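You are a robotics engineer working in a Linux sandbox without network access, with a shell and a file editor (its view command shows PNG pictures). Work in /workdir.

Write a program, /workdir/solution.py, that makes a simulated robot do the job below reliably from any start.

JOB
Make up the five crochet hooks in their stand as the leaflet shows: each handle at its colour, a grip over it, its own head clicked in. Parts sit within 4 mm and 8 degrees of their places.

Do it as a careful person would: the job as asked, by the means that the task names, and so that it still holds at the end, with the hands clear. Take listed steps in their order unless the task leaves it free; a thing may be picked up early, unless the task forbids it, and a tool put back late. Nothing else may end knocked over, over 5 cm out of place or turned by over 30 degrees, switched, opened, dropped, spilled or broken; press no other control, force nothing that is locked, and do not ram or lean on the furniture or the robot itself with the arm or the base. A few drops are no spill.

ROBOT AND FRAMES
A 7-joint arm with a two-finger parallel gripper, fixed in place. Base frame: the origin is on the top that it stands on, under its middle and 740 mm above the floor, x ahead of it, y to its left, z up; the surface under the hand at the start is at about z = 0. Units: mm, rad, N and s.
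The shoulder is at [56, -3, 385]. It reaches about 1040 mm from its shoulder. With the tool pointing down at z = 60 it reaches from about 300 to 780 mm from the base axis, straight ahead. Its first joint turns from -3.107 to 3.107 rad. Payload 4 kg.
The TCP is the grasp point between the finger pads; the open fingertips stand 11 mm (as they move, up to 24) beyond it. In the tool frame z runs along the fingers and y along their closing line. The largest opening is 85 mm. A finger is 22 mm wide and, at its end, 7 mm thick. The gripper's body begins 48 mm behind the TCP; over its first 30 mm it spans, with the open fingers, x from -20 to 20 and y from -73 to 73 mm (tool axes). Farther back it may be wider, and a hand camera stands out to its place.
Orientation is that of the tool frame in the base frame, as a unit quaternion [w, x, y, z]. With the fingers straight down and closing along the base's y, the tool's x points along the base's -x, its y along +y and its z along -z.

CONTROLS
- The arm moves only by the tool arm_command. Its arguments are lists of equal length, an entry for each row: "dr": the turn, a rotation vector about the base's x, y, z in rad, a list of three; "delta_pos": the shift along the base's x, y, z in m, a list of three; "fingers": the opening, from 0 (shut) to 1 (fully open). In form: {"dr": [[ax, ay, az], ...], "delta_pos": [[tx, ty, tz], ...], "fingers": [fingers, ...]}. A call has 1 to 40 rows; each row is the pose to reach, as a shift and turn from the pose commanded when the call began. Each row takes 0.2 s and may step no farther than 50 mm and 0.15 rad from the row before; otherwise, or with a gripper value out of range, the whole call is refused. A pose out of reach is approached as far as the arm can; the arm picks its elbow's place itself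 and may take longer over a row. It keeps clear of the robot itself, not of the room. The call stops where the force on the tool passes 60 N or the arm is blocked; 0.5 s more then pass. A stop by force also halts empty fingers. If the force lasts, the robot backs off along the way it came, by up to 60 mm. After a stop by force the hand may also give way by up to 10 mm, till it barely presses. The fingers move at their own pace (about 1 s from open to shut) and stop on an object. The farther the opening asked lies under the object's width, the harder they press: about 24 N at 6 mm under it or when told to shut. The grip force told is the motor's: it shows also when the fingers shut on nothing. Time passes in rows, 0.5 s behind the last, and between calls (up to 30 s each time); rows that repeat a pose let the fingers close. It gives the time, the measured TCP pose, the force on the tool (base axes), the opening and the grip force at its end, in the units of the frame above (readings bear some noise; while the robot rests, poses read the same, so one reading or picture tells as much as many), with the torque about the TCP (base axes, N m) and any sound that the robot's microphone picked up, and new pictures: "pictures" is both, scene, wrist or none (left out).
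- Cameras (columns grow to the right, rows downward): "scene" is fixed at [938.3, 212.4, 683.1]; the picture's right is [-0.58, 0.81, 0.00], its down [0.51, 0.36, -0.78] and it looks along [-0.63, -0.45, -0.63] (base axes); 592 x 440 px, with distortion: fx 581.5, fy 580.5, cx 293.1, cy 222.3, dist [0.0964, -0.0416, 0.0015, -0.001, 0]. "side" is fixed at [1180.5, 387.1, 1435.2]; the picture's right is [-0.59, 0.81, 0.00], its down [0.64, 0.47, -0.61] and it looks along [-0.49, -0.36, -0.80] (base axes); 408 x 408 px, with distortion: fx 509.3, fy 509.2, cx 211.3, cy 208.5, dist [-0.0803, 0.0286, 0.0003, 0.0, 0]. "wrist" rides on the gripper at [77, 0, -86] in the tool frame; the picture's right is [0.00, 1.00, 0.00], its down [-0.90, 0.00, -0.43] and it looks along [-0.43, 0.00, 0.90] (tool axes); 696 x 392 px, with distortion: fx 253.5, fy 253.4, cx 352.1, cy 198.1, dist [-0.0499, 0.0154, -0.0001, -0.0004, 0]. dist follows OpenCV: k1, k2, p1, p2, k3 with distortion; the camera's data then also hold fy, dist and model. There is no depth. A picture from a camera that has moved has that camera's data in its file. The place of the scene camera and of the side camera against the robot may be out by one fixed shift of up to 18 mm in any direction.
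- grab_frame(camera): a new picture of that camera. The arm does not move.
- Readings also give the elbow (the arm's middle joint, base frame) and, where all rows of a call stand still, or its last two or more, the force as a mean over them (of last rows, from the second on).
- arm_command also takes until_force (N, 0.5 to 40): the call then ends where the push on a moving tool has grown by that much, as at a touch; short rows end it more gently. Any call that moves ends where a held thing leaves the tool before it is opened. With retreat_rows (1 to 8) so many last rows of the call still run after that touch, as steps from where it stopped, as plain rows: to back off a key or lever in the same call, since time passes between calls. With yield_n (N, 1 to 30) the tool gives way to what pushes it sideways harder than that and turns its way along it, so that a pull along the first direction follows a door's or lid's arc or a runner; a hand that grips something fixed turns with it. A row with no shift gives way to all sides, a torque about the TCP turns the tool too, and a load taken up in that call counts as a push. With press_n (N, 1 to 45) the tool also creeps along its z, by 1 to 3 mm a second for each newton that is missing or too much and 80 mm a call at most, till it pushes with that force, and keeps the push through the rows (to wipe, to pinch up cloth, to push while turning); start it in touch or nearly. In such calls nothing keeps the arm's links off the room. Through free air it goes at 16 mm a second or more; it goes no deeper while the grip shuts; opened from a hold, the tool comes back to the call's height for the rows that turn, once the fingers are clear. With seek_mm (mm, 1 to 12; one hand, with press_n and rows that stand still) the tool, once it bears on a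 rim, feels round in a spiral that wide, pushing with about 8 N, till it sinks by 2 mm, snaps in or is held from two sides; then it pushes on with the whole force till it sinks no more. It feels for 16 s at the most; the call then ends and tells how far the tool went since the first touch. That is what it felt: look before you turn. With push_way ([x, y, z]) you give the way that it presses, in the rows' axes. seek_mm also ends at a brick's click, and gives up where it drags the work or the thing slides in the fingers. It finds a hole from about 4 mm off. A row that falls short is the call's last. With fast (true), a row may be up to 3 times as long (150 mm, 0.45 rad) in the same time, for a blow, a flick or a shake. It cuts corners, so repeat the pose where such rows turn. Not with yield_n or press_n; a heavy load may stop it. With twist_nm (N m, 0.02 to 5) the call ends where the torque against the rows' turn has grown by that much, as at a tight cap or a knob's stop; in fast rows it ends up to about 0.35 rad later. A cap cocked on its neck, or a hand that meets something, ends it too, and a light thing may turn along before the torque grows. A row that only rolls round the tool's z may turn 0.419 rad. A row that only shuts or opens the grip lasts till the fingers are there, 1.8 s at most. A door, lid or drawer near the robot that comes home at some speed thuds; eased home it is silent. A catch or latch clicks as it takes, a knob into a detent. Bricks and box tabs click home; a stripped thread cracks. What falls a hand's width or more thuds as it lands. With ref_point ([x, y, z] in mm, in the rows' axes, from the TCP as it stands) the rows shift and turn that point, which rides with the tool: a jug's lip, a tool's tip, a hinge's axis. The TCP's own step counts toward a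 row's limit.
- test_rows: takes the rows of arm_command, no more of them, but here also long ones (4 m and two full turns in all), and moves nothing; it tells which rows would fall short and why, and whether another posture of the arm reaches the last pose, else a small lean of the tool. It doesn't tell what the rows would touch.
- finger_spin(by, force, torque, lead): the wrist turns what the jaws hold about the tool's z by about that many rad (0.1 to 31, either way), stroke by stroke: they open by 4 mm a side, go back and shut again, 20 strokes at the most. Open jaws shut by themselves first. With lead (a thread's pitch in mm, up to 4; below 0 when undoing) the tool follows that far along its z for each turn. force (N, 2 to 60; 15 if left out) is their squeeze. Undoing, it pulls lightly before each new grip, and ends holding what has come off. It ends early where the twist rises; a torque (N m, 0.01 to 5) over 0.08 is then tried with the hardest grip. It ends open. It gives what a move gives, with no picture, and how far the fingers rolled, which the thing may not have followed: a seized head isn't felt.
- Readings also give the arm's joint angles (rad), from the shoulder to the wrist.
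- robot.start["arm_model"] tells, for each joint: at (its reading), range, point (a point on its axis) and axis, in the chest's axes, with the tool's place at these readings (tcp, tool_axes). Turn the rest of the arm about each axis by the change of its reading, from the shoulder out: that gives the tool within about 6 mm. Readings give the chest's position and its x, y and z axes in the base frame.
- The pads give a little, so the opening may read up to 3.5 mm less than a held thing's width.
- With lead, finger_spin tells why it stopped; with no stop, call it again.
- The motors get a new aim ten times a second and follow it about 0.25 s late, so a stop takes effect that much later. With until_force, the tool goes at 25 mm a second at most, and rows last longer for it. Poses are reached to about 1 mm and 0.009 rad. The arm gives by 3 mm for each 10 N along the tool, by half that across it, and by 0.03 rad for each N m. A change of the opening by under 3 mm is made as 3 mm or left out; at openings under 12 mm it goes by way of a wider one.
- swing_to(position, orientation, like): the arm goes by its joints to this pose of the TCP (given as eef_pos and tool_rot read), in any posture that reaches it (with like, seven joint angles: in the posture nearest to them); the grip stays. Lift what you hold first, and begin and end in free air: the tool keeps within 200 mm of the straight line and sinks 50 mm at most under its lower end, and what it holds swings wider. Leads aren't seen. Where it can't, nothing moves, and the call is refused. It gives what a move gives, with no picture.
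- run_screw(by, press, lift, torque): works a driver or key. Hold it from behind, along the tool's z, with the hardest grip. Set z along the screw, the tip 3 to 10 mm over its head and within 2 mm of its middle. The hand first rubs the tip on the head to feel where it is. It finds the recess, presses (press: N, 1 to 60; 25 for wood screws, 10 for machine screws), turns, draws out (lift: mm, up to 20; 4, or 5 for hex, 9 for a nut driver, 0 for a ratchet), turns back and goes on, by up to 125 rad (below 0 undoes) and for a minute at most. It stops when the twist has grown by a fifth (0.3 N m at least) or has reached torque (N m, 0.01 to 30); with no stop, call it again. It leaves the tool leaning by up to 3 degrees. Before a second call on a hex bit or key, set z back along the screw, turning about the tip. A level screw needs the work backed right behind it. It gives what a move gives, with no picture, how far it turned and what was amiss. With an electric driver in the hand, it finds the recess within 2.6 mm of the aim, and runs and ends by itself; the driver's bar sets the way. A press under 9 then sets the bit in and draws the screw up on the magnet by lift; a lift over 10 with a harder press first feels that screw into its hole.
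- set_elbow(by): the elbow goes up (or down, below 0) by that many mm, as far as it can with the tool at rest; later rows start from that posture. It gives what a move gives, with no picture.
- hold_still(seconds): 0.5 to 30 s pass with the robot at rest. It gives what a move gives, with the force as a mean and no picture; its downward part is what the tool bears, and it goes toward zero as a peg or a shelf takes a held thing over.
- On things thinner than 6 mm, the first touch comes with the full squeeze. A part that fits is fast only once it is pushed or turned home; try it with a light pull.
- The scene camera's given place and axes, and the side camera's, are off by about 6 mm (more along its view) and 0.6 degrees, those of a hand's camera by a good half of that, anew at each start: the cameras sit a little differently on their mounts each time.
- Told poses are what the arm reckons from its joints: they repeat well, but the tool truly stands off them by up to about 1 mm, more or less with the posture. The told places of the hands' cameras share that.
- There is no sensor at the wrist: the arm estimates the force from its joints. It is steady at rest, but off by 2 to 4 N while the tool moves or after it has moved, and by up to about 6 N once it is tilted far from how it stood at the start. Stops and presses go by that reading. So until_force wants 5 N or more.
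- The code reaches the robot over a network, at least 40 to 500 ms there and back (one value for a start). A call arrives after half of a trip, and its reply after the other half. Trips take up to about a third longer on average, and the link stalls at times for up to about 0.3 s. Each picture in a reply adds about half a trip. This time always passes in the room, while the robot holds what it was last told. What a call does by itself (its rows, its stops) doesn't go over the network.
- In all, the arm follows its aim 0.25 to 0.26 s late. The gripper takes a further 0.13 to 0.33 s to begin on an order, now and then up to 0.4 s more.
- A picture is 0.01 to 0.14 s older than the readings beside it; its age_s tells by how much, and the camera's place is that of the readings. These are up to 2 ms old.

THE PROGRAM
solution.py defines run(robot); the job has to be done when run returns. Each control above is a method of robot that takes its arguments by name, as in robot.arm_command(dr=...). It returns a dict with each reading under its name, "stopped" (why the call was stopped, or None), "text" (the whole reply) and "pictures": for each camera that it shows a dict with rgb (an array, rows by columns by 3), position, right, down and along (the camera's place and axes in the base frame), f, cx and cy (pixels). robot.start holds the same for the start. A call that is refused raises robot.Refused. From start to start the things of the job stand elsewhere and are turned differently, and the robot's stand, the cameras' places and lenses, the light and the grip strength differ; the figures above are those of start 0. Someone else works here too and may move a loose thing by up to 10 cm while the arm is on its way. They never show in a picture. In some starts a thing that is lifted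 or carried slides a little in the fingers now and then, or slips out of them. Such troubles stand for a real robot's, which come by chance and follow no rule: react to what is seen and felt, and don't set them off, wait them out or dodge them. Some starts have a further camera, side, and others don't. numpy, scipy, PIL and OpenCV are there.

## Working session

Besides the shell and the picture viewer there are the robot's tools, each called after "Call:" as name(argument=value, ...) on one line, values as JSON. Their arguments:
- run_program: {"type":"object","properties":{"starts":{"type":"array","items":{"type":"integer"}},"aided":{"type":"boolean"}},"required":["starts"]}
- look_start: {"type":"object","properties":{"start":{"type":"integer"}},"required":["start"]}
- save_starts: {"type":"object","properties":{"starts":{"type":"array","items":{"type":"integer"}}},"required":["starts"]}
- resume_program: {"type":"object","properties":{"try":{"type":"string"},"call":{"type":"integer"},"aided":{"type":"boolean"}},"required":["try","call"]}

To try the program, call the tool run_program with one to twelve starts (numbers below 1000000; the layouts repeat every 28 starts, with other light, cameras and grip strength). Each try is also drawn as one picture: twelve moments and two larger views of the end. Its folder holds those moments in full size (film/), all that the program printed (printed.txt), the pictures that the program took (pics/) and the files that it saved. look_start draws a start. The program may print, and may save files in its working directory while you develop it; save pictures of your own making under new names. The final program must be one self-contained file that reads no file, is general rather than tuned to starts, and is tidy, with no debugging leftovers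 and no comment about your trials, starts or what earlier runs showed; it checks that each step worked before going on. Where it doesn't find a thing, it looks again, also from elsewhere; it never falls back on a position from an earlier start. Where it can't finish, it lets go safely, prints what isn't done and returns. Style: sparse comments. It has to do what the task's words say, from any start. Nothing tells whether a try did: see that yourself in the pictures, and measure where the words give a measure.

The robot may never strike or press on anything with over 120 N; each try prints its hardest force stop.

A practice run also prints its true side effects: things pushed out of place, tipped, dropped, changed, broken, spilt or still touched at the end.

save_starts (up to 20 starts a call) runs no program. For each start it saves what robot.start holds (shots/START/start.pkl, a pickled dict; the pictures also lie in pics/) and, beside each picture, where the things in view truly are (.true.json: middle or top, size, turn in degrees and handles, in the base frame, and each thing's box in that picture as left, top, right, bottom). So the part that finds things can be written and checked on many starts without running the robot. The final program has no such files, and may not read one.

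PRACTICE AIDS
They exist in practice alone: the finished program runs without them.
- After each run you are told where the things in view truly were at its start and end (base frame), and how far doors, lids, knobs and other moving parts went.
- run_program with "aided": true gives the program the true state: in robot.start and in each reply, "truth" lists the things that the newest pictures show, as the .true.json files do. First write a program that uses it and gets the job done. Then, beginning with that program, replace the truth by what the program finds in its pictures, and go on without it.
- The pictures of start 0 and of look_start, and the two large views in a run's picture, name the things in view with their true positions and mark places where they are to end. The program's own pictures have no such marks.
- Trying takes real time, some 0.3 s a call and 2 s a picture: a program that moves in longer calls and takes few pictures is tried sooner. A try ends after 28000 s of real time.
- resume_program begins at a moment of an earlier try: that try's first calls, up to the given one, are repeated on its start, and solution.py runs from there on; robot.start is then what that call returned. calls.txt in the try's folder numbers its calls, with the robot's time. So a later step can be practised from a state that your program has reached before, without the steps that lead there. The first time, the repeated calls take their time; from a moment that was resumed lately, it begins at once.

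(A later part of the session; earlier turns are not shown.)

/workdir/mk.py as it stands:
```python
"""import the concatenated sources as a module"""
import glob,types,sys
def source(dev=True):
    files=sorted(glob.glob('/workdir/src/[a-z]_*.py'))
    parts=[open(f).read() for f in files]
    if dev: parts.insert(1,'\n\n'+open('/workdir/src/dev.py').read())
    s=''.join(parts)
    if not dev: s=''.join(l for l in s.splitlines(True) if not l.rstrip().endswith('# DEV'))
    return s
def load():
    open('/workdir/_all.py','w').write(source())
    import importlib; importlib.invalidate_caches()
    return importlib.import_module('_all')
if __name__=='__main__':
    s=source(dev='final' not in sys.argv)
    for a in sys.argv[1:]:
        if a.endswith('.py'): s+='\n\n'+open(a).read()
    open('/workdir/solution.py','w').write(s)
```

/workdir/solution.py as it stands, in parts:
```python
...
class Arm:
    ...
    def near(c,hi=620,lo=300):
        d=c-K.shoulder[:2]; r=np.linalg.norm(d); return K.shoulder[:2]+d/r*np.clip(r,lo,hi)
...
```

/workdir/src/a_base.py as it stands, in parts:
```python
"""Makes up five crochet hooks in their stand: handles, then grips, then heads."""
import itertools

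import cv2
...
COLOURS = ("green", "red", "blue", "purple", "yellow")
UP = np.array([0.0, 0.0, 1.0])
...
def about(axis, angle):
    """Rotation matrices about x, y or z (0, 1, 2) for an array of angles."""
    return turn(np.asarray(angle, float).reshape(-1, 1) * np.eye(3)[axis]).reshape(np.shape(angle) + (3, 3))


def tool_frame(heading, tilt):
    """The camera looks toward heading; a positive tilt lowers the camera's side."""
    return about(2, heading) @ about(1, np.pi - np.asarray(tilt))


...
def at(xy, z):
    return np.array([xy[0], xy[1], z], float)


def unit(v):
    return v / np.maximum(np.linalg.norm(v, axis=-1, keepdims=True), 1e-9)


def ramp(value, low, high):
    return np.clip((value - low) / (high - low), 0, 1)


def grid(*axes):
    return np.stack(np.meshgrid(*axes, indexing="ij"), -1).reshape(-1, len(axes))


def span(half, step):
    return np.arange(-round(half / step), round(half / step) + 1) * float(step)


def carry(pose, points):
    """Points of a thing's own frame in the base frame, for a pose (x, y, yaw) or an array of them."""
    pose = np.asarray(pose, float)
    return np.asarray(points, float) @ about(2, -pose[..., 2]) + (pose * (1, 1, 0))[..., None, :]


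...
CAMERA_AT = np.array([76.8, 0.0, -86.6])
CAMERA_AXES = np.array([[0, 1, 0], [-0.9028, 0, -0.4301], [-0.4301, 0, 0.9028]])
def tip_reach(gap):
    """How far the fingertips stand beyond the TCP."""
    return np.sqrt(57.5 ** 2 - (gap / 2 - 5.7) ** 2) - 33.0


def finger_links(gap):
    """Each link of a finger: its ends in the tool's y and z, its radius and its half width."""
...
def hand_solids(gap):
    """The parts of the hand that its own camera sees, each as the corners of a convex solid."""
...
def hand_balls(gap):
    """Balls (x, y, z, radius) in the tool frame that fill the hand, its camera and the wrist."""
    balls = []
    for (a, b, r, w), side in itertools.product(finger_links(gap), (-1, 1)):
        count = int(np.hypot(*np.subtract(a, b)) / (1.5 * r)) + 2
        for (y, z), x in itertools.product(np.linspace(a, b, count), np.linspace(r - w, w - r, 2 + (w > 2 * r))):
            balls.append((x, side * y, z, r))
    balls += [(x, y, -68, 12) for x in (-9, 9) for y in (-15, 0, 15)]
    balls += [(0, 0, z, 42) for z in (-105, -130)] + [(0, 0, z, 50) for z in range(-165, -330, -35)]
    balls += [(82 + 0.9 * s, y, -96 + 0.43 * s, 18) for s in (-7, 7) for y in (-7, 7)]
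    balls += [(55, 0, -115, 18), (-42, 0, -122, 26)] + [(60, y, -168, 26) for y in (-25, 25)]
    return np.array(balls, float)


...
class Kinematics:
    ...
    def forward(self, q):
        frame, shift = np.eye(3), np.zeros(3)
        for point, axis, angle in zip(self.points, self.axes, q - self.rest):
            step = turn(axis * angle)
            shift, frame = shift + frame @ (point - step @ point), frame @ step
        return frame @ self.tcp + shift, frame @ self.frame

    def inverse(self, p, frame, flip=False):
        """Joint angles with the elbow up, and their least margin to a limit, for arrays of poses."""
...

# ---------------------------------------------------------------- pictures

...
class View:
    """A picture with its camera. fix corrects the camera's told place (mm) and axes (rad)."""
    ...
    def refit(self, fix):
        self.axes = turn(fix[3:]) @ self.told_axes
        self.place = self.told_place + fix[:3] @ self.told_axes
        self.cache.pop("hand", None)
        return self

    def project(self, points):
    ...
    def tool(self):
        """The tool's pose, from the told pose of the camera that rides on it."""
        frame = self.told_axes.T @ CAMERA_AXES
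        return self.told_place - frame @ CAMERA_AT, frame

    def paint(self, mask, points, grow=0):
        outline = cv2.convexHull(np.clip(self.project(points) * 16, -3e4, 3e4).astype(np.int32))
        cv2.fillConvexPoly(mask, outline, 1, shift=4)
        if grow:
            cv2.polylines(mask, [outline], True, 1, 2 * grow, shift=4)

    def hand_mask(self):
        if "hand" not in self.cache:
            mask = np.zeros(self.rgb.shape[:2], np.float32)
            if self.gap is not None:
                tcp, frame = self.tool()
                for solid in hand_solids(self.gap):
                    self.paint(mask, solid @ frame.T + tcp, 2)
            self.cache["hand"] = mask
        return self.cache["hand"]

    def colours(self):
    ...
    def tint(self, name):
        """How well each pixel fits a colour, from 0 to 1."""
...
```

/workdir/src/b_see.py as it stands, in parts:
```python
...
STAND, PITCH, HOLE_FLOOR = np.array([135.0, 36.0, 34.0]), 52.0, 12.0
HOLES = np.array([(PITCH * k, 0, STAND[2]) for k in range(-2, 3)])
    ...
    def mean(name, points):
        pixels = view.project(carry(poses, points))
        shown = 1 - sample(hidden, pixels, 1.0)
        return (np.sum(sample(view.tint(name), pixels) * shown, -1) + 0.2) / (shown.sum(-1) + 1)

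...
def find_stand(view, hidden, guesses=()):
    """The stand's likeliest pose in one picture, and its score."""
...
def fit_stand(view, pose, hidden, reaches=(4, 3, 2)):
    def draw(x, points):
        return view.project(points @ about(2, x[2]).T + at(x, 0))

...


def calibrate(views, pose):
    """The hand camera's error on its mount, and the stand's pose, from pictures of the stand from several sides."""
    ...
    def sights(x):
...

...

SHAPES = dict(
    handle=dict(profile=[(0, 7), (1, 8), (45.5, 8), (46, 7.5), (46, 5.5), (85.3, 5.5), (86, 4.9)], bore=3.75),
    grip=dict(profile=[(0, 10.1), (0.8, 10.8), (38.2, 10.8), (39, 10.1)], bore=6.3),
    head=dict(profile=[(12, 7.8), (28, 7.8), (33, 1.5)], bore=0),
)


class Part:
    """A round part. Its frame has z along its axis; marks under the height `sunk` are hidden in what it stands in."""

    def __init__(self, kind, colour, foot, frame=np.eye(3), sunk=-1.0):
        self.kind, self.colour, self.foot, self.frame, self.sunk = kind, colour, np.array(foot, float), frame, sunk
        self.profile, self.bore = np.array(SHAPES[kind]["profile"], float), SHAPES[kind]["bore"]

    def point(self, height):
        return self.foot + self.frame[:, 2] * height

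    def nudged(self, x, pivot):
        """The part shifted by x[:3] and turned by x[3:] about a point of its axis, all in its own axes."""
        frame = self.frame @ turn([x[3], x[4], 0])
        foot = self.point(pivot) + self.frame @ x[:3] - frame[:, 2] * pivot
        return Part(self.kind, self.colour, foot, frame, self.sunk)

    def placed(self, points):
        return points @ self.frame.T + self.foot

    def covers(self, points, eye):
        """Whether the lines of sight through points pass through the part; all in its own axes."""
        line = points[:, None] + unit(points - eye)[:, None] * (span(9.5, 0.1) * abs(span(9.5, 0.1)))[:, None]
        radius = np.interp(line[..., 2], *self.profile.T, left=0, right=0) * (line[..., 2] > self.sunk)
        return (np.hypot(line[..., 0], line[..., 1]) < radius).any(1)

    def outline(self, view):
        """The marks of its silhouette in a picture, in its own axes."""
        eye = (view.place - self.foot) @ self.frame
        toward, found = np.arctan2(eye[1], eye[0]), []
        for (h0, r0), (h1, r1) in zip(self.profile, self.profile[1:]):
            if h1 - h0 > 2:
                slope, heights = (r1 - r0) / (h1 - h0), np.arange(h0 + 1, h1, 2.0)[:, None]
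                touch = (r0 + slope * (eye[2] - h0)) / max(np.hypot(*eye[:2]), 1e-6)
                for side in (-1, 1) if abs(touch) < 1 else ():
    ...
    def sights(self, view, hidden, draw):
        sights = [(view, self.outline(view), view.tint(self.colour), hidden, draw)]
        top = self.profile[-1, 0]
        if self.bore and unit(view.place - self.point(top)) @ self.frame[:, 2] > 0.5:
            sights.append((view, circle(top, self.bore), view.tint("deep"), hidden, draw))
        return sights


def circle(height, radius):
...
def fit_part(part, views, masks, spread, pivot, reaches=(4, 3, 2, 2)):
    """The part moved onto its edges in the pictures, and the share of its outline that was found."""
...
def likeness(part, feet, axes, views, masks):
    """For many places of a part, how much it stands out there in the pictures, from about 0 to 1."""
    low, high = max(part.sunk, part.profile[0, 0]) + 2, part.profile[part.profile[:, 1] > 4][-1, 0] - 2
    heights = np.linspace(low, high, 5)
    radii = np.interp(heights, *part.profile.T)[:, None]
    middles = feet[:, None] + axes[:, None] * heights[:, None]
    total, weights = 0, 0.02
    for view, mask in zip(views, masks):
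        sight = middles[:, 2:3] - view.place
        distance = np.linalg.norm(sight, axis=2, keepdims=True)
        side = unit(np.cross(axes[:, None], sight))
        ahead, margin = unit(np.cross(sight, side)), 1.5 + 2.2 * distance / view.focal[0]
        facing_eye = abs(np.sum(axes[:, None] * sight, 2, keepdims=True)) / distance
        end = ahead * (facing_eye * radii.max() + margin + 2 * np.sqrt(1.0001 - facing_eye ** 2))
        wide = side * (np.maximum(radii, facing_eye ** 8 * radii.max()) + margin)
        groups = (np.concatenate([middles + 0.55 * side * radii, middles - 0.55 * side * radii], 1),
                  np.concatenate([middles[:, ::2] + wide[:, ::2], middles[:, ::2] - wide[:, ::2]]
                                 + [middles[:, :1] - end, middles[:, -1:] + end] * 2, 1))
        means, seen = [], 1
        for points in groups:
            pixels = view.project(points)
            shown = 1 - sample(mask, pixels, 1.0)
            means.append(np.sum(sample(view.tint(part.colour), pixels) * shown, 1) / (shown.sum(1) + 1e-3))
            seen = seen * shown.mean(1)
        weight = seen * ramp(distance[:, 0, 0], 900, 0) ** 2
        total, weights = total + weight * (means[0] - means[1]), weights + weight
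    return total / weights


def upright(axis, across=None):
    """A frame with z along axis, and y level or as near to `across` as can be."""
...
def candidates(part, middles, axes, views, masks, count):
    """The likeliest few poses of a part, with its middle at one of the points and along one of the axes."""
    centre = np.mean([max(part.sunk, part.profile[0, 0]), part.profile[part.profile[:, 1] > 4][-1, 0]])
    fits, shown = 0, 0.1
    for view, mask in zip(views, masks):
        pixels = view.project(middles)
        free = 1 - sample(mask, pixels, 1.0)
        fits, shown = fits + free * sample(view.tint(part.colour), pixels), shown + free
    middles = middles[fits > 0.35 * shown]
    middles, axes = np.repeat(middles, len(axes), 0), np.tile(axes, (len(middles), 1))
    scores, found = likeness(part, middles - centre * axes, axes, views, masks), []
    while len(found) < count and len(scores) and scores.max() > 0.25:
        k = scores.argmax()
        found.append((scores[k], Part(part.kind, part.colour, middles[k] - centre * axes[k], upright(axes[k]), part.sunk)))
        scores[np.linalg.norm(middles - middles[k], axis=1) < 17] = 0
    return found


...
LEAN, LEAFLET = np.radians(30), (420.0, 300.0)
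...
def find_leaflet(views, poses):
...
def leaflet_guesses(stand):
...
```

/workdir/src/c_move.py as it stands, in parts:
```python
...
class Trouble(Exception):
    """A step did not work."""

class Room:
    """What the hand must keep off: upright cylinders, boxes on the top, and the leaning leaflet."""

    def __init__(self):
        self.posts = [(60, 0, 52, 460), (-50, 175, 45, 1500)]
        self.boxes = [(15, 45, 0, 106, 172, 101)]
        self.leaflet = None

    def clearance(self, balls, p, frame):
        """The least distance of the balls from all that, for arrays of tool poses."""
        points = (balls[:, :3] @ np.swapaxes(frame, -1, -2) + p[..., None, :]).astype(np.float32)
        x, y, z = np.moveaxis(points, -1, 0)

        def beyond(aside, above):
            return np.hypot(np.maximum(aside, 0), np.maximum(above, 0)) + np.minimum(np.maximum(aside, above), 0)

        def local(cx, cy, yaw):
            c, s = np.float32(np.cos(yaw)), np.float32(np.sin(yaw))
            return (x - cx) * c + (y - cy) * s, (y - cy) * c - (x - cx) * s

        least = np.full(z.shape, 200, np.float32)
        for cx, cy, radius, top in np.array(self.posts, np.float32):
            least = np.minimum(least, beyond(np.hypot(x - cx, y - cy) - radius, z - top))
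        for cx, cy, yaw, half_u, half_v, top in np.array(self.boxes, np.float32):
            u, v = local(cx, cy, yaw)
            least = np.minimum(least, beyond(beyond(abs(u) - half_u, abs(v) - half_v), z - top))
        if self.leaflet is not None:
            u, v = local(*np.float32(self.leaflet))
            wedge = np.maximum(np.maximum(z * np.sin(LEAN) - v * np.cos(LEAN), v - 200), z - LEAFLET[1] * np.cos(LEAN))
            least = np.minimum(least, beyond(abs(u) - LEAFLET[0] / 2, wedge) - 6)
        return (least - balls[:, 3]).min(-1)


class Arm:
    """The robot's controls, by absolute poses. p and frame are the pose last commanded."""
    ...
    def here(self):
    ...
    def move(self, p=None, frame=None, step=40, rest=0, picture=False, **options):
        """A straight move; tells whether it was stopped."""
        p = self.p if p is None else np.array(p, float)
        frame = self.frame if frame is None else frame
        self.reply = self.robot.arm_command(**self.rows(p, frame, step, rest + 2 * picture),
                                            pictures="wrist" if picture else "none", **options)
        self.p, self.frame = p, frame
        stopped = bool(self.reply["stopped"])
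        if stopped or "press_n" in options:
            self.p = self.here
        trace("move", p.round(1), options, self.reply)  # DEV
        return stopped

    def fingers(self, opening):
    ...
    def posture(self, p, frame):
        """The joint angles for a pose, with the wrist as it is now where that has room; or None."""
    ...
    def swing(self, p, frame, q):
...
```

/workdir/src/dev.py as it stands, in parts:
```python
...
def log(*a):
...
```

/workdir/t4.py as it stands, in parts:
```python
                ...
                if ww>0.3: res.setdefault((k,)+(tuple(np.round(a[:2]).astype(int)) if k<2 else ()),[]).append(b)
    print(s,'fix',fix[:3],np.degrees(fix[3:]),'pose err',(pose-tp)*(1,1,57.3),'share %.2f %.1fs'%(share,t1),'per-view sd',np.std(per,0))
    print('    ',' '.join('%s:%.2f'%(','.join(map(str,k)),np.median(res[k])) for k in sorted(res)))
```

```bash
cd /workdir && python3 - <<'E'
s=open('src/a_base.py').read()
s=s.replace('''    balls = []
    for (a, b, r, w), side in itertools.product(finger_links(gap), (-1, 1)):
''','''    balls, links = [], finger_links(gap)
    links[0] = (np.subtract(links[0][0], (0, 6)),) + links[0][1:]  # the grasp itself keeps the very tips clear
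    for (a, b, r, w), side in itertools.product(links, (-1, 1)):
''')
s=s.replace('''    def paint(self, mask, points, grow=0):
''','''    def imagined(self, p, frame, fix, gap):
        """The hand's camera as it would stand at another pose of the tool."""
        view = copy.copy(self)
        view.told_axes, view.told_place, view.cache, view.gap = CAMERA_AXES @ frame.T, p + frame @ CAMERA_AT, {}, gap
        return view.refit(fix)

    def paint(self, mask, points, grow=0):
        points = points[(points - self.place) @ self.axes[2] > 5]
        if len(points) < 3:
            return
''')
s=s.replace("import itertools\n","import copy\nimport itertools\n")
s=s.replace('''    def hand_mask(self):
        if "hand" not in self.cache:
            mask = np.zeros(self.rgb.shape[:2], np.float32)
            if self.gap is not None:
                tcp, frame = self.tool()
                for solid in hand_solids(self.gap):
                    self.paint(mask, solid @ frame.T + tcp, 2)
            self.cache["hand"] = mask
        return self.cache["hand"]
''','''    def masked(self, solids, grow):
        mask = np.zeros(self.rgb.shape[:2], np.float32)
        for solid in solids:
            self.paint(mask, solid, grow)
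        return mask

    def hand_mask(self):
        if "hand" not in self.cache:
            tcp, frame = self.tool()
            self.cache["hand"] = self.masked([] if self.gap is None else [
                solid @ frame.T + tcp for solid in hand_solids(self.gap)], 2)
        return self.cache["hand"]
''')
open('src/a_base.py','w').write(s)

s=open('src/b_see.py').read()
a=s.index("SHAPES = dict("); b=s.index("    def nudged")
s=s[:a]+'''SHAPES = dict(
    handle=dict(profile=[(0, 7), (1, 8), (45.7, 8), (46, 5.5), (85, 5.5), (85.8, 4.9)], bore=3.75),
    grip=dict(profile=[(0, 10.1), (0.8, 10.8), (38.2, 10.8), (39, 10.1)], bore=6.3),
    head=dict(profile=[(11.8, 7.8), (27.8, 7.8), (33, 1.5)], bore=0),
)
# Each part as plain cylinders (from, to, radius), with the head's pin and wire.
BULK = dict(handle=[(0, 46, 8), (46, 86, 5.5)], grip=[(0, 39, 10.8)], head=[(0, 12, 3), (12, 31, 8), (31, 68, 1.5)])


class Part:
    """A round part. Its frame has z along its axis; under the height `sunk` it is hidden in what it stands in."""

    def __init__(self, kind, colour, foot, frame=np.eye(3), sunk=-1.0):
        self.kind, self.colour, self.foot, self.frame, self.sunk = kind, colour, np.array(foot, float), frame, sunk
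        self.profile, self.bore = np.array(SHAPES[kind]["profile"], float), SHAPES[kind]["bore"]
        self.axis, self.top = frame[:, 2], self.profile[-1, 0]
        self.shown = max(sunk, self.profile[0, 0]), self.profile[self.profile[:, 1] > 4][-1, 0]
        self.middle = self.point(np.mean(self.shown))

    def __str__(self):
        return "a grip" if self.kind == "grip" else f"the {self.colour} {self.kind}"

    def point(self, height):
        return self.foot + self.axis * height

    def moved(self, shift, frame=np.eye(3)):
        return Part(self.kind, self.colour, frame @ self.foot + shift, frame @ self.frame, self.sunk)

    def solids(self):
        return [self.placed(np.concatenate([circle(h, radius)[::2, 0] for h in (max(low, self.sunk), high)]))
                for low, high, radius in BULK[self.kind]]

    def balls(self):
        return np.array([(*self.point(h), radius) for low, high, radius in BULK[self.kind]
                         for h in np.linspace(low, high, int((high - low) / 10) + 2)])

    def posts(self):
        if self.axis[2] > 0.98:
            return [(*self.point(high)[:2], radius, self.point(high)[2]) for _, high, radius in BULK[self.kind]]
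        return [(x, y, radius, z + radius) for x, y, z, radius in self.balls()]

'''+s[b:]
s=s.replace('''        top = self.profile[-1, 0]
        if self.bore and unit(view.place - self.point(top)) @ self.frame[:, 2] > 0.5:
            sights.append((view, circle(top, self.bore), view.tint("deep"), hidden, draw))''','''        if self.bore and unit(view.place - self.point(self.top)) @ self.axis > 0.5:
            sights.append((view, circle(self.top, self.bore), view.tint("deep"), hidden, draw))''')
s=s.replace('''    low, high = max(part.sunk, part.profile[0, 0]) + 2, part.profile[part.profile[:, 1] > 4][-1, 0] - 2
    heights = np.linspace(low, high, 5)
''','''    heights = np.linspace(part.shown[0] + 2, part.shown[1] - 2, 5)
''')
s=s.replace('''    centre = np.mean([max(part.sunk, part.profile[0, 0]), part.profile[part.profile[:, 1] > 4][-1, 0]])
    fits, shown = 0, 0.1
''','''    centre, fits, shown = np.mean(part.shown), 0, 0.1
''')
s=s.replace('''        found.append((scores[k], Part(part.kind, part.colour, middles[k] - centre * axes[k], upright(axes[k]), part.sunk)))
''','''        found.append(Part(part.kind, part.colour, middles[k] - centre * axes[k], upright(axes[k]), part.sunk))
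''')
open('src/b_see.py','w').write(s)

s=open('src/c_move.py').read()
a=s.index("class Room:"); b=s.index("        def beyond(")
s=s[:a]+'''ROBOT_POSTS, ROBOT_PLATE = [(60, 0, 52, 460), (-50, 175, 45, 1500)], (15, 45, 0, 106, 172, 101)


class Room:
    """What the hand must keep off: the top, posts (x, y, radius, top), boxes (pose, half sizes, top), the leaflet."""

    def __init__(self, posts, boxes, leaflet):
        self.posts, self.boxes, self.leaflet = ROBOT_POSTS + posts, [ROBOT_PLATE] + boxes, leaflet

    def clearance(self, balls, p, frame):
        """The least distance of the balls from all that, for arrays of tool poses."""
        points = (balls[:, :3] @ np.swapaxes(frame, -1, -2) + p[..., None, :]).astype(np.float32)
        x, y, z = np.moveaxis(points, -1, 0)

'''+s[b:]
s=s.replace("least = np.full(z.shape, 200, np.float32)","least = z")
s=s.replace('''        if stopped or "press_n" in options:
            self.p = self.here
''','''        if stopped or "press_n" in options or np.linalg.norm(self.here - p) > 12:
            self.p = self.here
''')
s=s.rstrip('\n')+'''

    def travel(self, p, frame, room, balls):
        """Goes to a pose by the joints, rising first as far as it takes for the way to be clear."""
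        for floor in np.arange(0, 300, 45) + min(p[2], self.p[2]):
            if self.p[2] < floor - 1:
                self.move(at(self.p, floor))
            goal = at(p, max(p[2], floor))
            now, then = np.array(self.reply["joint angles"]), self.posture(goal, frame)
            if then is None:
                break
            way = np.linspace(now, then, 4 + int(abs(then - now).max() / 0.06))
            places, frames = map(np.array, zip(*map(self.model.forward, way)))
            free = room.clearance(balls, places, frames)
            if free.min() < min(18, free[-1] - 1, max(free[0] - 1, 10)):
                continue
            legs = int(abs(then - now)[:6].max() / 0.9) + 1
            try:
                for q in np.linspace(now, then, legs + 1)[1:-1]:
                    self.swing(*self.model.forward(q), q)
                self.swing(goal, frame, then)
            except self.robot.Refused as refusal:
                log("refused", refusal)  # DEV
                continue
            if goal[2] > p[2]:
                self.move(p)
            return
        raise Trouble("the arm finds no way there")

    def strain(self, p, frames, rises):
        """What it costs the arm to hold these poses and to go straight up from them; infinite where it can't."""
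        best = np.full(len(p), np.inf)
        now = np.array(self.reply["joint angles"])
        for flip in (False, True):
            q, margin = self.model.inverse(p + np.array(rises)[:, None, None] * UP, frames, flip)
            margin, bend = margin.min(0), abs(q[..., 5]).min(0)
            swivel = np.ptp(q[..., [4, 6]], axis=0).max(-1)
            cost = (2 * ramp(margin, 0.35, 0.05) ** 2 + 2 * ramp(bend, 0.5, 0.15) ** 2 + swivel
                    + 0.06 * abs(q[-1] - now).max(-1) + 0.5 * ramp(abs(q[0, :, 4]), 1, 2))
            best = np.minimum(best, np.where((margin > 0.05) & (bend > 0.15) & (swivel < 1), cost, np.inf))
        return best
'''
open('src/c_move.py','w').write(s)
E
cat > src/d_job.py <<'E'


# ---------------------------------------------------------------- the job

RACK_TOP, LOOKOUT, PAD = 22.0, 310.0, 6.0
# Per kind: the foot's height in its rack and in the finished hook, how deep it goes in, where on it and how wide
# the pads take it.
KINDS = dict(handle=dict(racked=6, fitted=12, depth=22, grasp=64, width=11),
             grip=dict(racked=0, fitted=58, depth=40, grasp=22, width=21.6),
             head=dict(racked=10, fitted=86, depth=12, grasp=19.5, width=15.6))


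class Job:
    def __init__(self, robot):
        self.arm, self.fix = Arm(robot), np.zeros(6)
        self.stand = self.leaflet = self.held = self.view = None
        self.racks, self.loose, self.fitted = {}, [], set()

    # ---- what is where

    def in_hook(self, kind, k):
        foot = at(carry(self.stand, HOLES)[k], KINDS[kind]["fitted"])
        return Part(kind, "black" if kind == "grip" else COLOURS[k], foot, sunk=STAND[2] - foot[2] + 1)

    def parts(self, but=None):
        return [p for p in self.loose if p is not but] + [self.in_hook(*key) for key in self.fitted if key != but]

    def room(self, near=None, but=None):
        posts = [post for part in self.parts(but) for post in part.posts()
                 if near is None or np.hypot(post[0] - near[0], post[1] - near[1]) < 170]
        stand = [] if self.stand is None else [(*self.stand, *STAND)]
        return Room(posts, list(self.racks.values()) + stand, self.leaflet)

    def balls(self, gap):
        balls = hand_balls(gap)
        return balls if self.held is None else np.r_[balls, self.held.balls()]

    def hidden(self, view, point, parts):
        """The pixels in which the hand, what it holds or other things may hide what is at a point."""
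        far = np.linalg.norm(at(point - view.place, 0))
        solids = [solid for part in parts for solid in part.solids()
                  if np.linalg.norm(at(part.middle - view.place, 0)) < far + 5 or part.foot[2] > point[2]]
        if self.held is not None:
            solids += self.held.moved(*view.tool()).solids()
        return np.maximum(view.hand_mask(), view.masked(solids, 2))

    def stand_hidden(self, view):
        return self.hidden(view, at(view.place + 2000, 0), self.parts())

    # ---- looking round

    def look(self, p=None, frame=None):
        self.arm.move(p, frame, picture=True)
        self.view = View(self.arm.reply["pictures"]["wrist"], self.fix, self.arm.gap)
        keepview(self)  # DEV
        return self.view

    def look_from(self, xy, z, heading):
        """A picture from the handiest pose near the one asked for."""
        shoulder = self.arm.model.shoulder
        out = at(xy, 0) - at(shoulder, 0)
        aim = at(shoulder + unit(out) * np.clip(np.linalg.norm(out), 300, 680), z)
        inward, swerve = grid(span(120, 20), span(0.6, 0.15)).T
        places, frames = aim - inward[:, None] * unit(out), tool_frame(heading + swerve, 0 * swerve)
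        room, balls = self.room(), self.balls(self.arm.opening)
        cost = self.arm.strain(places, frames, [0]) + abs(inward) / 40 + 3 * abs(swerve)
        cost[room.clearance(balls, places, frames) < 12] = np.inf
        for k in np.argsort(cost)[:3]:
            if np.isfinite(cost[k]):
                try:
                    self.arm.travel(places[k], frames[k], room, balls)
                    return [self.look()]
                except Trouble as trouble:
                    log("look_from", trouble)  # DEV
        return []

    def stand_axes(self):
        """Along the stand away from the robot, across it away from the leaflet, and the latter's heading."""
        along = about(2, self.stand[2])[:, 0]
        along = along * np.sign(along @ (at(self.stand, 0) - self.arm.model.shoulder))
        across = np.cross(UP, along)
        if self.leaflet is not None and across @ about(2, self.leaflet[2])[:, 1] > 0:
            across = -across
        return along, across, np.arctan2(across[1], across[0])

    def spot_stand(self, views):
        found = [find_stand(view, view.hand_mask()) for view in views]
        pose, score = max(found, key=lambda f: f[1], default=(None, 0))
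        if score > 0.33:
            self.stand = pose
        return score > 0.33

    def begin(self):
        """Finds the stand and the leaflet, learns how the hand's camera sits, and finds the parts."""
        arm = self.arm
        first = [View(picture, gap=arm.gap if name == "wrist" else None) for name, picture in arm.reply["pictures"].items()]
        arm.opening = 0
        arm.move(at(arm.p, max(arm.p[2], LOOKOUT)))
        ahead = arm.model.bearing(arm.p)
        for bearing in ahead + np.array([0, 0.8, -0.8, 1.6, -1.6, 2.4, -2.4, np.pi]):
            if self.spot_stand(first):
                break
            first += self.look_from(arm.model.shoulder + 520 * about(2, bearing)[:, 0], LOOKOUT + 60, bearing)
        if self.stand is None:
            raise Trouble("the stand is nowhere to be seen")
        leaflet, score = find_leaflet(first, leaflet_guesses(self.stand))
        self.leaflet = leaflet if score > 0.3 else None
        views = self.tour()
        if not self.spot_stand(views):
            raise Trouble("the stand is nowhere to be seen")
        self.fix, self.stand, _ = calibrate(views, self.stand)
        self.spot_leaflet(views)
        heading = self.stand_axes()[2]
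        for z, swerve in ((190, np.pi), (190, np.pi / 2), (190, 0), (140, 0)):
            views += self.look_from(self.stand, z, heading + swerve)
        self.fix, self.stand, share = calibrate(views, self.stand)
        log("calibrated", self.fix[:3], np.degrees(self.fix[3:]), share, self.stand, self.leaflet)  # DEV
        self.take_stock(views)

    def tour(self):
        along, across, heading = self.stand_axes()
        stops = ((0, 0, 0), (170, 110, 0), (-170, 110, np.pi), (0, 0, np.pi))
        return [view for u, v, swerve in stops
                for view in self.look_from(at(self.stand, 0) + u * along + v * across, LOOKOUT, heading + swerve)]

    def spot_leaflet(self, views):
        guesses = leaflet_guesses(self.stand)
        if self.leaflet is not None:
            views = views + self.look_from(carry(self.leaflet, [(0, -20, 0)])[0], LOOKOUT, self.leaflet[2] + np.pi / 2)
            guesses = self.leaflet + grid(span(30, 10), span(30, 10), span(0.08, 0.04))
        leaflet, score = find_leaflet(views, guesses)
        log("leaflet", self.leaflet, leaflet, score)  # DEV
        if score > 0.4:
            self.leaflet = leaflet

    def search(self, kind, colour, views, count, lying):
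        """The best places for a part that is not yet known, over all the top round the stand."""
        part = Part(kind, colour, (0, 0, KINDS[kind]["racked"]), sunk=-1 if lying or kind != "handle" else 16)
        xy = grid(span(600, 4), span(600, 4))
        places = np.c_[xy + self.stand[:2], np.full(len(xy), part.profile[:, 1].max() if lying else part.middle[2])]
        places = places[np.hypot(*xy.T) < 600]
        axes = about(2, np.arange(0, np.pi if kind == "grip" else 2 * np.pi, np.pi / 12))[..., 0] if lying else UP[None]
        solids = [s for other in self.parts() for s in other.solids()]
        solids.append(carry(self.stand, grid([-1, 1], [-1, 1], [0, 1]) * STAND))
        if self.leaflet is not None:
            u, s = grid(span(LEAFLET[0] / 2, 30), np.arange(0, LEAFLET[1] + 1, 30)).T
            solids.append(carry(self.leaflet, np.c_[u, s * np.sin(LEAN), s * np.cos(LEAN)]))
        masks = [np.maximum(view.hand_mask(), view.masked(solids, 0)) for view in views]
        room = self.room()
        if kind != "grip" and not lying:
            room.boxes = room.boxes[:1] + room.boxes[-1:]
        found = []
        for guess in candidates(part, places, axes, views, masks, count + 4):
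            spread = (1, 4, 4, 0.15, 0.03) if lying else (4, 4, 0.01, 0.01, 0.01)
            guess, share = fit_part(guess, views, masks, spread, np.mean(part.shown), (3, 2, 2))
            if room.clearance(np.zeros((1, 4)), guess.middle, np.eye(3)) > 3:
                found.append((share * likeness(guess, guess.foot[None], guess.axis[None], views, masks)[0], guess))
        log("search", kind, colour, lying, [(round(s, 2), p.middle.round().tolist()) for s, p in found if s > 0.15])  # DEV
        return sorted(found, key=lambda f: -f[0])[:count]

    def wanted(self):
        """The parts that are neither fitted nor found, as (kind, colour, how many)."""
        known = [(part.kind, part.colour) for part in self.parts()]
        needs = [(kind, colour, 1) for kind in ("handle", "head") for colour in COLOURS] + [("grip", "black", 5)]
        return [(kind, colour, n - known.count((kind, colour))) for kind, colour, n in needs
                if n > known.count((kind, colour))]

    def take_stock(self, views):
        self.loose = []
        for lying in (False, True):
            for kind, colour, count in self.wanted():
                self.loose += [part for score, part in self.search(kind, colour, views, count, lying) if score > 0.42]
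                xy = np.array([p.foot[:2] for p in self.loose if p.kind == kind and p.axis[2] > 0.9])
                if kind != "grip" and len(xy) == 5:
                    way = np.linalg.svd(xy - xy.mean(0))[2][0]
                    self.racks[kind] = (*xy.mean(0), np.arctan2(way[1], way[0]), 125, 26, RACK_TOP)
        log("missing", self.wanted())  # DEV

    # ---- taking a part

    def cost(self, places, frames, balls, room, rises):
        cost = self.arm.strain(places, frames, rises)
        open_ = np.flatnonzero(np.isfinite(cost))
        if len(open_):
            free = room.clearance(balls, places[open_], frames[open_])
            cost[open_] += np.where(free > 2, 4 * ramp(free, 7, 2) + ramp(free, 25, 5) ** 2, np.inf)
        return cost

    def grasp_point(self, part, frames):
        """Where the TCP goes to take a part, for an array of tool frames."""
        facts = KINDS[part.kind]
        point = part.point(facts["grasp"])
        floor = RACK_TOP if part.kind == "head" and part.axis[2] > 0.9 else 0
        lowest = point[2] + PAD * frames[..., 2, 2] - 11 * abs(frames[..., 2, 0])
        rise = np.maximum(floor + 1.5 - lowest, 0)[..., None]
        return point + rise * UP - (tip_reach(facts["width"]) - PAD) * frames[..., 2]

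    def placings(self, held, k):
        """The tool frames that hold a part upright over its hook, and what each costs."""
        frames = about(2, np.arange(0, 2 * np.pi, np.pi / 24)) @ held.frame.T
        foot = self.in_hook(held.kind, k).foot
        room = self.room(foot)
        room.posts = [post for post in room.posts if np.hypot(*(post[:2] - foot[:2])) > 5]
        balls = hand_balls(KINDS[held.kind]["width"] + 10)
        return frames, self.cost(foot - frames @ held.foot, frames, balls, room, (0, 45, 90))

    def grasps(self, part, k):
        """The ways to take a part and fit it to hook k, cheapest first, as (cost, tool frame)."""
        tilts = np.radians(np.arange(-66, 67, 6))
        if part.axis[2] > 0.9:
            headings = np.arange(0, 2 * np.pi, np.pi / 24)
        else:
            headings = np.arctan2(part.axis[1], part.axis[0]) + np.array([0, np.pi])
        frames = tool_frame(*grid(headings, tilts).T)
        places = self.grasp_point(part, frames)
        balls, room = hand_balls(KINDS[part.kind]["width"] + 16), self.room(part.middle, part)
        cost = self.cost(places, frames, balls, room, (0, 60, 120)) + 2 * np.arccos(-frames[:, 2, 2].round(9))
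        onward = {}
        for n in np.flatnonzero(cost < cost.min() + 5):
            axis = frames[n].T @ part.axis
            key = round(np.arctan2(axis[0], axis[2]), 1)
            if key not in onward:
                held = self.in_hand(part, places[n], frames[n])
                onward[key] = self.placings(held, k)[1].min() + 0.5 * np.arccos(-held.axis[2].round(9))
            cost[n] += onward[key] - 100
        return [(cost[n] + 100, frames[n]) for n in np.argsort(cost)[:40:4] if cost[n] < -50]

    @staticmethod
    def in_hand(part, p, frame):
        """A part as the closed fingers will hold it, in the tool frame."""
        axis = unit(frame.T @ part.axis * (1, 0, 1))
        height = KINDS[part.kind]["grasp"]
        return Part(part.kind, part.colour, frame.T @ (part.point(height) - p) * (1, 0, 1) - height * axis,
                    upright(axis, np.array([0, 1.0, 0])))

    def close_in(self, part, views, others, radius):
        """A part's place anew from near pictures, or None where it isn't about there."""
        masks = [self.hidden(view, part.middle, others) for view in views]
        shifts = grid(span(radius, 1.5), span(radius, 1.5), [0])
        scores = likeness(part, part.foot + shifts, np.tile(part.axis, (len(shifts), 1)), views, masks)
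        scores -= 0.004 * np.linalg.norm(shifts, axis=1)
        lean = 0.03 if part.kind == "handle" else 0.005
        spread = (3, 3, 0.3, lean, lean) if part.axis[2] > 0.9 else (1, 3, 3, 0.15, 0.03)
        found, share = fit_part(part.moved(shifts[scores.argmax()]), views, masks, spread, np.mean(part.shown))
        log("close_in", part, "score %.2f share %.2f" % (scores.max(), share), found.middle - part.middle, np.degrees(found.axis[:2]))  # DEV
        show(self, views[-1], found, masks[-1])  # DEV
        return found if scores.max() > 0.3 and share > 0.35 else None

    def pick(self, part, k):
        arm, facts = self.arm, KINDS[part.kind]
        for cost, frame in self.grasps(part, k):
            try:
                arm.travel(self.grasp_point(part, frame) + 120 * UP, frame, self.room(), self.balls(arm.opening))
            except Trouble:
                continue
            log("grasp", part, part.middle, "cost %.2f tilt %.0f" % (cost, np.degrees(np.arcsin(frame[2, 0]))))  # DEV
            break
        else:
            raise Trouble(f"{part} is out of reach")
        arm.opening = facts["width"] + 16
        others, views = self.parts(part), []
        self.loose.remove(part)
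        for rise, radius in ((120, 18), (40, 6)):
            views.append(self.look(self.grasp_point(part, frame) + rise * UP))
            found = self.close_in(part, views[-1:], others, radius)
            if found is None:
                raise Trouble(f"{part} is no longer where it was")
            part = found
        p = self.grasp_point(part, frame)
        if arm.move(p, rest=1, until_force=12):
            arm.move(arm.p + 60 * UP)
            raise Trouble(f"the hand met something on its way to {part}")
        arm.fingers(0)
        arm.move(rest=2)
        self.held = self.in_hand(part, p, frame)
        arm.move(p + 25 * UP, step=8)
        arm.move(p + 120 * UP)
        self.check_grasp()

    def check_grasp(self):
        if self.arm.gap < 0.55 * KINDS[self.held.kind]["width"]:
            part, self.held = self.held, None
            raise Trouble(f"{part} is not in the hand")

    # ---- fitting a part

    def see_held(self, view):
        """Measures anew how the part sits in the fingers."""
        tcp, frame = view.tool()
        part = self.held.moved(tcp, frame)
        mask = view.masked([solid @ frame.T + tcp for solid in hand_solids(view.gap)[2:]], 1)
        part, share = fit_part(part, [view], [mask], (2, 1, 2, 0.005, 0.03), KINDS[part.kind]["grasp"])
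        held = part.moved(-frame.T @ tcp, frame.T)
        log("held", "share %.2f" % share, held.foot, "moved", held.foot - self.held.foot, "tilt", np.degrees(held.axis - self.held.axis))  # DEV
        show(self, view, part, mask)  # DEV
        self.held = held

    def see_stand(self, view):
        hidden = self.stand_hidden(view)
        pose, score = find_stand(view, hidden, [self.stand])
        pose, share = fit_stand(view, pose, hidden)
        log("stand", "score %.2f share %.2f" % (score, share), (pose - self.stand) * (1, 1, 57.3))  # DEV
        self.stand = pose

    def fit(self, k):
        arm, kind = self.arm, self.held.kind
        facts = KINDS[kind]
        frames, costs = self.placings(self.held, k)
        frame = frames[costs.argmin()]
        seat = self.in_hook(kind, k).foot
        arm.travel(seat + (facts["depth"] + 35) * UP - frame @ self.held.foot, frame, self.room(), self.balls(arm.gap))
        view = self.look()
        self.check_grasp()
        self.see_held(view)
        self.see_stand(view)
        seat = self.in_hook(kind, k).foot
        if kind != "handle":
            handle = self.in_hook("handle", k)
            others = [p for p in self.parts() if np.linalg.norm(p.foot[:2] - seat[:2]) > 5]
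            if kind == "head":
                grip = self.close_in(self.in_hook("grip", k), [view], others, 3)
                log("grip at", grip and grip.point(39) - seat)  # DEV
                handle = Part("handle", handle.colour, handle.foot, sunk=84.5)
                mask = self.hidden(view, handle.point(86), others)
                handle, share = fit_part(handle, [view], [mask], (2, 2, 0.1, 0.001, 0.001), 86)
                log("top share", share)  # DEV
                show(self, view, handle, mask)  # DEV
            else:
                handle = self.close_in(handle, [view], others, 3)
            log("handle top at", handle.point(86) - seat)  # DEV
            seat = at(handle.point(86), seat[2])
        p = seat - frame @ self.held.foot
        self.look(p + (facts["depth"] + 4) * UP)
        self.see_held(self.view)
        arm.move(p - 3 * UP, step=2, until_force=10)
        log("RESULT", kind, k, "short by", arm.here - p)  # DEV
        if kind == "head" or arm.here[2] - p[2] > 2:
            arm.move(at(arm.p, p[2] - 9), step=2, until_force=18)
            log("RESULT2", kind, k, "short by", arm.here - p)  # DEV
        self.see_held(self.look())
        arm.fingers(facts["width"] + 10)
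        self.held = None
        self.fitted.add((kind, k))
        self.look(arm.p + 50 * UP)
        arm.move(arm.p + 50 * UP)
E
cat >> src/dev.py <<'E'
_N = [0]
def keepview(job):
    _N[0] += 1
    r = job.arm.reply
    pickle.dump(dict(pic=dict(r['pictures']['wrist']), gap=r['finger_gap'], fix=job.fix, t=r['t'], stand=job.stand, truth=r.get('truth'),
                     held=job.held and (job.held.kind, job.held.colour, job.held.foot, job.held.frame), fitted=set(job.fitted)), open('view%03d.pkl' % _N[0], 'wb'))
    log('VIEW', _N[0])
_S = [0]
def show(job, view, part, mask, half=50, scale=4):
    _S[0] += 1
    cx, cy = np.clip(np.round(view.project(part.middle)), 0, (696, 392)).astype(int); x0, y0 = cx - half, cy - half
    rgb = 255 * (view.rgb / 255) ** 0.75
    rgb[cv2.morphologyEx(mask, cv2.MORPH_GRADIENT, np.ones((2, 2))) > 0] *= (0.7, 1.2, 1.2)
    im = cv2.copyMakeBorder(rgb, half, half, half, half, cv2.BORDER_CONSTANT)[cy:cy + 2 * half, cx:cx + 2 * half]
    im = np.clip(cv2.resize(im, None, fx=scale, fy=scale, interpolation=cv2.INTER_CUBIC), 0, 255).astype(np.uint8)
    for _, o, *_ in part.sights(view, mask, None):
        for p in view.project(part.placed(o[:, 0])):
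            q = (p - (x0, y0) + 0.5) * scale - 0.5
            if abs(q).max() < 5000: cv2.circle(im, tuple(np.round(q * 16).astype(int).tolist()), 12, (255, 255, 255), -1, cv2.LINE_AA, 4)
    cv2.imwrite('show%03d_v%03d.jpg' % (_S[0], _N[0]), im[..., ::-1])
E
cat > exp1.py <<'E'
def run(robot):
    job=Job(robot); job.begin()
    for kind in ('handle','grip','head'):
        for k in (1,3):
            part=min((p for p in job.loose if p.kind==kind and p.colour in ('black',COLOURS[k])),key=lambda p:abs(np.hypot(*p.foot[:2])-480))
            job.pick(part,k); job.fit(k)
E
python3 mk.py exp1.py && python3 -c "import solution"
```

```text
(no output)
```

Call:
run_program(starts=[0])

```text
start 0: the program ran to its end; ended at 238 s after 119 calls; force stops 0; side effects: none; picture: runs/010_start0/film.png
truly, at the start (base frame, mm): hook stand middle [387.0, -309.0, 17.0], turned -177.0 degrees; green hook handle middle [531.0, -174.0, 49.0], turned -173.0 degrees; rubber grip middle [699.0, -252.0, 20.0], turned -168.0 degrees; red hook handle middle [432.0, -186.0, 49.0], turned -173.0 degrees; rubber grip middle [566.0, -269.0, 20.0], turned 18.0 degrees; blue hook handle middle [630.0, -163.0, 49.0], turned -173.0 degrees; rubber grip middle [185.0, -332.0, 20.0], turned 68.0 degrees; purple hook handle middle [481.0, -180.0, 49.0], turned -173.0 degrees; rubber grip middle [133.0, -269.0, 20.0], turned 156.0 degrees; yellow hook handle middle [581.0, -169.0, 49.0], turned -173.0 degrees; rubber grip middle [155.0, -375.0, 20.0], turned 159.0 degrees; green hook head middle [201.0, -131.0, 44.0], turned 162.0 degrees; red hook head middle [344.0, -177.0, 44.0], turned 162.0 degrees; blue hook head middle [153.0, -116.0, 44.0], turned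 162.0 degrees; purple hook head middle [296.0, -162.0, 44.0], turned 162.0 degrees; yellow hook head middle [249.0, -146.0, 44.0], turned 162.0 degrees
truly, at the end (base frame, mm): hook stand middle [387.0, -309.0, 17.0], turned -177.0 degrees; green hook handle middle [531.0, -174.0, 49.0], turned -173.0 degrees; rubber grip middle [699.0, -252.0, 20.0], turned -168.0 degrees; red hook handle middle [439.0, -307.0, 55.0], turned 171.0 degrees; rubber grip middle [566.0, -269.0, 20.0], turned 18.0 degrees; blue hook handle middle [630.0, -163.0, 49.0], turned -173.0 degrees; rubber grip middle [360.0, -360.0, 20.0], turned 5.0 degrees; purple hook handle middle [335.0, -311.0, 55.0], turned 149.0 degrees; rubber grip middle [133.0, -269.0, 20.0], turned 156.0 degrees; yellow hook handle middle [581.0, -169.0, 49.0], turned -173.0 degrees; rubber grip middle [511.0, -369.0, 10.0], turned 91.0 degrees; green hook head middle [201.0, -131.0, 44.0], turned 162.0 degrees; red hook head middle [438.0, -306.0, 120.0], turned 154.0 degrees; blue hook head middle [153.0, -116.0, 44.0], turned 162.0 degrees; purple hook head middle [335.0, -311.0, 120.0], turned 155.0 degrees; yellow hook head middle [249.0, -146.0, 44.0], turned 162.0 degrees
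```

```bash
cd /workdir && cat > lg.sh <<'E'
#!/bin/bash
# lg.sh RUN [all]: short log
f=/workdir/runs/$1/log.txt
if [ "$2" = all ]; then sed -E "s/ q \[.*//" $f; else grep -E -v '^(VIEW|search)' $f | grep -E -v "^   \. .*(swing|move \[[^]]*\]  ->)" | sed -E "s/ q \[.*//"; fi
E
chmod +x lg.sh; ./lg.sh 010_start0 | cut -c1-260; ls runs/010_start0 | grep show | wc -l
```

```text
leaflet [ 404.78 -405.64    3.22] [ 410.78 -401.64    3.21] 2.2009017
calibrated [ 0.84 -0.23 -2.17] [0.28 0.05 0.12] 0.9447539885332216 [ 386.87 -308.74   -3.09] [ 410.78 -401.64    3.21]
missing []
grasp the red handle [ 431.39 -185.68   56.9 ] cost 0.22 tilt -0
close_in the red handle score 0.89 share 0.92 [-0.06  0.05  0.01] [-0.06  0.3 ]
close_in the red handle score 0.95 share 0.87 [-0.05 -0.22 -0.01] [-0.43  0.05]
   . 71.1 move [ 431.2 -185.8   88.5] {'until_force': 12} -> [431.3, -186.0, 88.7]  F [1.0, 1.0, 0.4] gap 26.8 
held share 0.63 [-0.45 -0.25 83.02] moved [-0.92 -0.25  0.53] tilt [ 0.32  0.1  -0.  ]
stand score 0.56 share 0.95 [-0.17  0.22 -0.04]
held share 0.63 [-1.21 -0.44 83.65] moved [-0.75 -0.19  0.62] tilt [ 0.09  0.08 -0.  ]
   . 86.4 move [ 439.3 -306.7   92. ] {'until_force': 10} -> [439.3, -307.0, 94.4]  F [0.2, 1.2, 4.4] gap 10.8 
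RESULT handle 1 short by [-0.02 -0.3  -0.62]
held share 0.44 [-1.06 -0.32 83.57] moved [ 0.15  0.12 -0.08] tilt [-0.07  0.04 -0.  ]
grasp the purple handle [ 481.01 -180.12   56.9 ] cost 0.15 tilt -0
close_in the purple handle score 0.94 share 0.95 [-0.18  0.04 -0.01] [-0.17  0.33]
close_in the purple handle score 0.96 share 0.90 [ 0.61 -0.07  0.02] [-0.84  0.13]
   . 100.4 move [ 481.2 -180.1   88.5] {'until_force': 12} -> [481.3, -179.9, 88.4]  F [0.5, 1.6, 1.2] gap 26.8 
held share 0.25 [ 0.21  0.03 82.37] moved [-0.74  0.03 -0.12] tilt [ 0.24 -0.01 -0.01]
stand score 0.87 share 0.96 [ 0.09 -0.24  0.  ]
held share 0.19 [ 0.15  0.04 82.4 ] moved [-0.06  0.01  0.02] tilt [ 0.04 -0.   -0.  ]
   . 114.8 move [ 335.6 -312.1   91.4] {'until_force': 10} -> [335.9, -311.9, 94.3]  F [-0.5, 2.0, 7.7] gap 10.8 
RESULT handle 3 short by [ 0.31  0.2  -0.07]
held share 0.17 [ 0.04  0.02 82.38] moved [-0.11 -0.02 -0.02] tilt [ 0.08 -0.   -0.  ]
grasp a grip [ 154.58 -374.48   19.5 ] cost 0.54 tilt -6
close_in a grip score 0.86 share 1.00 [0.51 0.21 0.01] [0.31 0.09]
close_in a grip score 0.94 share 0.62 [-0.04 -2.84 -0.13] [0.28 0.08]
   . 129.0 move [ 155.1 -379.    40.1] {'until_force': 12} -> [155.3, -378.4, 39.7]  F [0.3, 1.5, 0.5] gap 38.1 
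held share 0.50 [-0.44 -1.49 39.43] moved [-2.77 -1.49 -0.72] tilt [ 1.05  0.02 -0.1 ]
stand score 0.81 share 0.94 [-0.28  0.17 -0.03]
close_in the red handle score 0.86 share 0.64 [ 0.13 -0.76 -0.02] [-0.12  0.33]
handle top at [ 0.06 -0.58 39.98]
held share 0.49 [-0.55 -1.65 39.44] moved [-0.11 -0.16  0.01] tilt [ 0.2   0.03 -0.02]
   . 142.2 move [ 441.3 -310.5   94.2] {'until_force': 10} -> [441.9, -310.9, 137.9] stopped in row 6: the force on the tool changed by as much as was aske F [0.3, 0.9, 0.4] gap 16.5 
RESULT grip 1 short by [ 0.64 -0.38 40.74]
   . 144.4 move [ 441.9 -310.9   88.2] {'until_force': 18} -> [444.8, -312.1, 137.9] stopped in row 7: the force on the tool changed by as much as was aske F [-0.6, 0.9, 0.7] gap 16.5 
RESULT2 grip 1 short by [ 3.54 -1.58 40.74]
held share 0.48 [-0.75 -1.51 39.66] moved [-0.2   0.13  0.21] tilt [ 0.17 -0.   -0.02]
grasp a grip [ 184.77 -331.56   19.5 ] cost 0.65 tilt -12
close_in a grip score 0.93 share 1.00 [ 0.13  0.05 -0.02] [0.34 0.11]
close_in a grip score 0.94 share 0.91 [ 0.06  0.21 -0.02] [ 0.38 -0.04]
   . 158.2 move [ 187.3 -334.3   39.8] {'until_force': 12} -> [187.0, -334.8, 39.7]  F [1.1, 1.8, 0.4] gap 37.6 
held share 0.47 [ 4.4  -1.53 39.53] moved [-0.07 -1.53 -0.28] tilt [ 0.26  0.06 -0.05]
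stand score 0.88 share 0.92 [ 0.18 -0.09  0.03]
close_in the purple handle score 0.61 share 0.60 [ 0.3   0.37 -0.01] [-0.21  0.39]
handle top at [ 0.18  0.58 39.99]
held share 0.52 [ 4.29 -1.75 39.79] moved [-0.12 -0.22  0.26] tilt [ 0.31  0.07 -0.06]
   . 170.2 move [ 336.  -314.6   94.6] {'until_force': 10} -> [337.0, -314.9, 137.8] stopped in row 7: the force on the tool changed by as much as was aske F [0.3, 0.9, 0.8] gap 16.7 
RESULT grip 3 short by [ 1.01 -0.26 40.2 ]
   . 172.2 move [ 337.  -314.9   88.6] {'until_force': 18} -> [338.8, -316.9, 137.8] stopped in row 7: the force on the tool changed by as much as was aske F [-0.2, 0.1, 1.0] gap 16.7 
RESULT2 grip 3 short by [ 2.81 -2.26 40.2 ]
held share 0.41 [ 4.29 -1.6  39.6 ] moved [ 0.    0.14 -0.18] tilt [ 0.08  0.05 -0.02]
grasp the red head [ 343.71 -176.84   29.8 ] cost 1.22 tilt -12
close_in the red head score 0.96 share 0.82 [ 0.07 -0.01 -0.01] [-0.02 -0.02]
close_in the red head score 0.97 share 0.89 [ 0.08 -0.13 -0.  ] [-0.02 -0.04]
   . 185.3 move [ 347.2 -178.9   49.7] {'until_force': 12} -> [347.2, -179.2, 49.6]  F [0.4, 0.8, 0.3] gap 31.9 
held share 0.74 [ 4.02  0.   40.1 ] moved [-0.49  0.    0.44] tilt [-0.02 -0.    0.  ]
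stand score 0.75 share 0.91 [-0.18 -0.15  0.04]
close_in a grip score 0.00 share 0.05 [1.42 2.39 0.  ] [0.   0.01]
grip at None
top share 0.85
handle top at [-0.22 -0.09 12.  ]
held share 0.71 [ 3.78 -0.08 40.48] moved [-0.24 -0.09  0.38] tilt [-0. -0. -0.]
   . 199.1 move [ 441.7 -308.9  123.1] {'until_force': 10} -> [442.2, -309.3, 130.0] stopped in row 10: the force on the tool changed by as much as was ask F [-0.3, 0.9, -0.1] gap 16.1 
RESULT head 1 short by [ 0.48 -0.4   3.94]
   . 201.2 move [ 442.2 -309.3  117.1] {'until_force': 18} -> [443.2, -310.2, 125.3]  F [-0.4, 2.8, 14.1] gap 16.1 {'heard': 'snap'}
RESULT2 head 1 short by [ 1.48 -1.3  -0.76]
held share 0.54 [ 3.91 -0.03 40.51] moved [0.13 0.06 0.03] tilt [-0.08 -0.    0.02]
grasp the purple head [ 296.09 -161.42   29.8 ] cost 1.49 tilt -18
close_in the purple head score 0.97 share 0.76 [-0.05 -0.25 -0.01] [-0.06  0.02]
close_in the purple head score 0.97 share 0.58 [ 0.19 -0.1  -0.01] [-0.06  0.02]
   . 216.1 move [ 300.8 -165.2   50.2] {'until_force': 12} -> [300.5, -165.1, 50.4]  F [1.3, 1.5, 0.8] gap 31.7 
held share 0.53 [ 6.85  0.01 40.65] moved [-0.16  0.01  0.68] tilt [ 0.02  0.   -0.01]
stand score 0.86 share 0.92 [ 0.05  0.2  -0.05]
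close_in a grip score -0.00 share 0.05 [-3.28  0.32  0.01] [-0.01 -0.  ]
grip at None
top share 0.6818181818181818
handle top at [-0.26  0.36 12.  ]
held share 0.70 [ 6.46 -0.05 41.3 ] moved [-0.39 -0.05  0.65] tilt [ 0.1   0.   -0.04]
   . 229.4 move [ 338.7 -315.2  123.8] {'until_force': 10} -> [339.4, -315.7, 130.6] stopped in row 10: the force on the tool changed by as much as was ask F [-0.2, 1.7, 1.2] gap 16.1 
RESULT head 3 short by [ 0.72 -0.49  3.83]
   . 231.5 move [ 339.4 -315.7  117.8] {'until_force': 18} -> [340.3, -316.7, 126.0]  F [-0.6, 1.6, 16.7] gap 16.1 {'heard': 'snap'}
RESULT2 head 3 short by [ 1.62 -1.49 -0.77]
held share 0.48 [ 6.36 -0.02 41.56] moved [-0.1   0.02  0.26] tilt [ 0.1   0.   -0.04]
36
```

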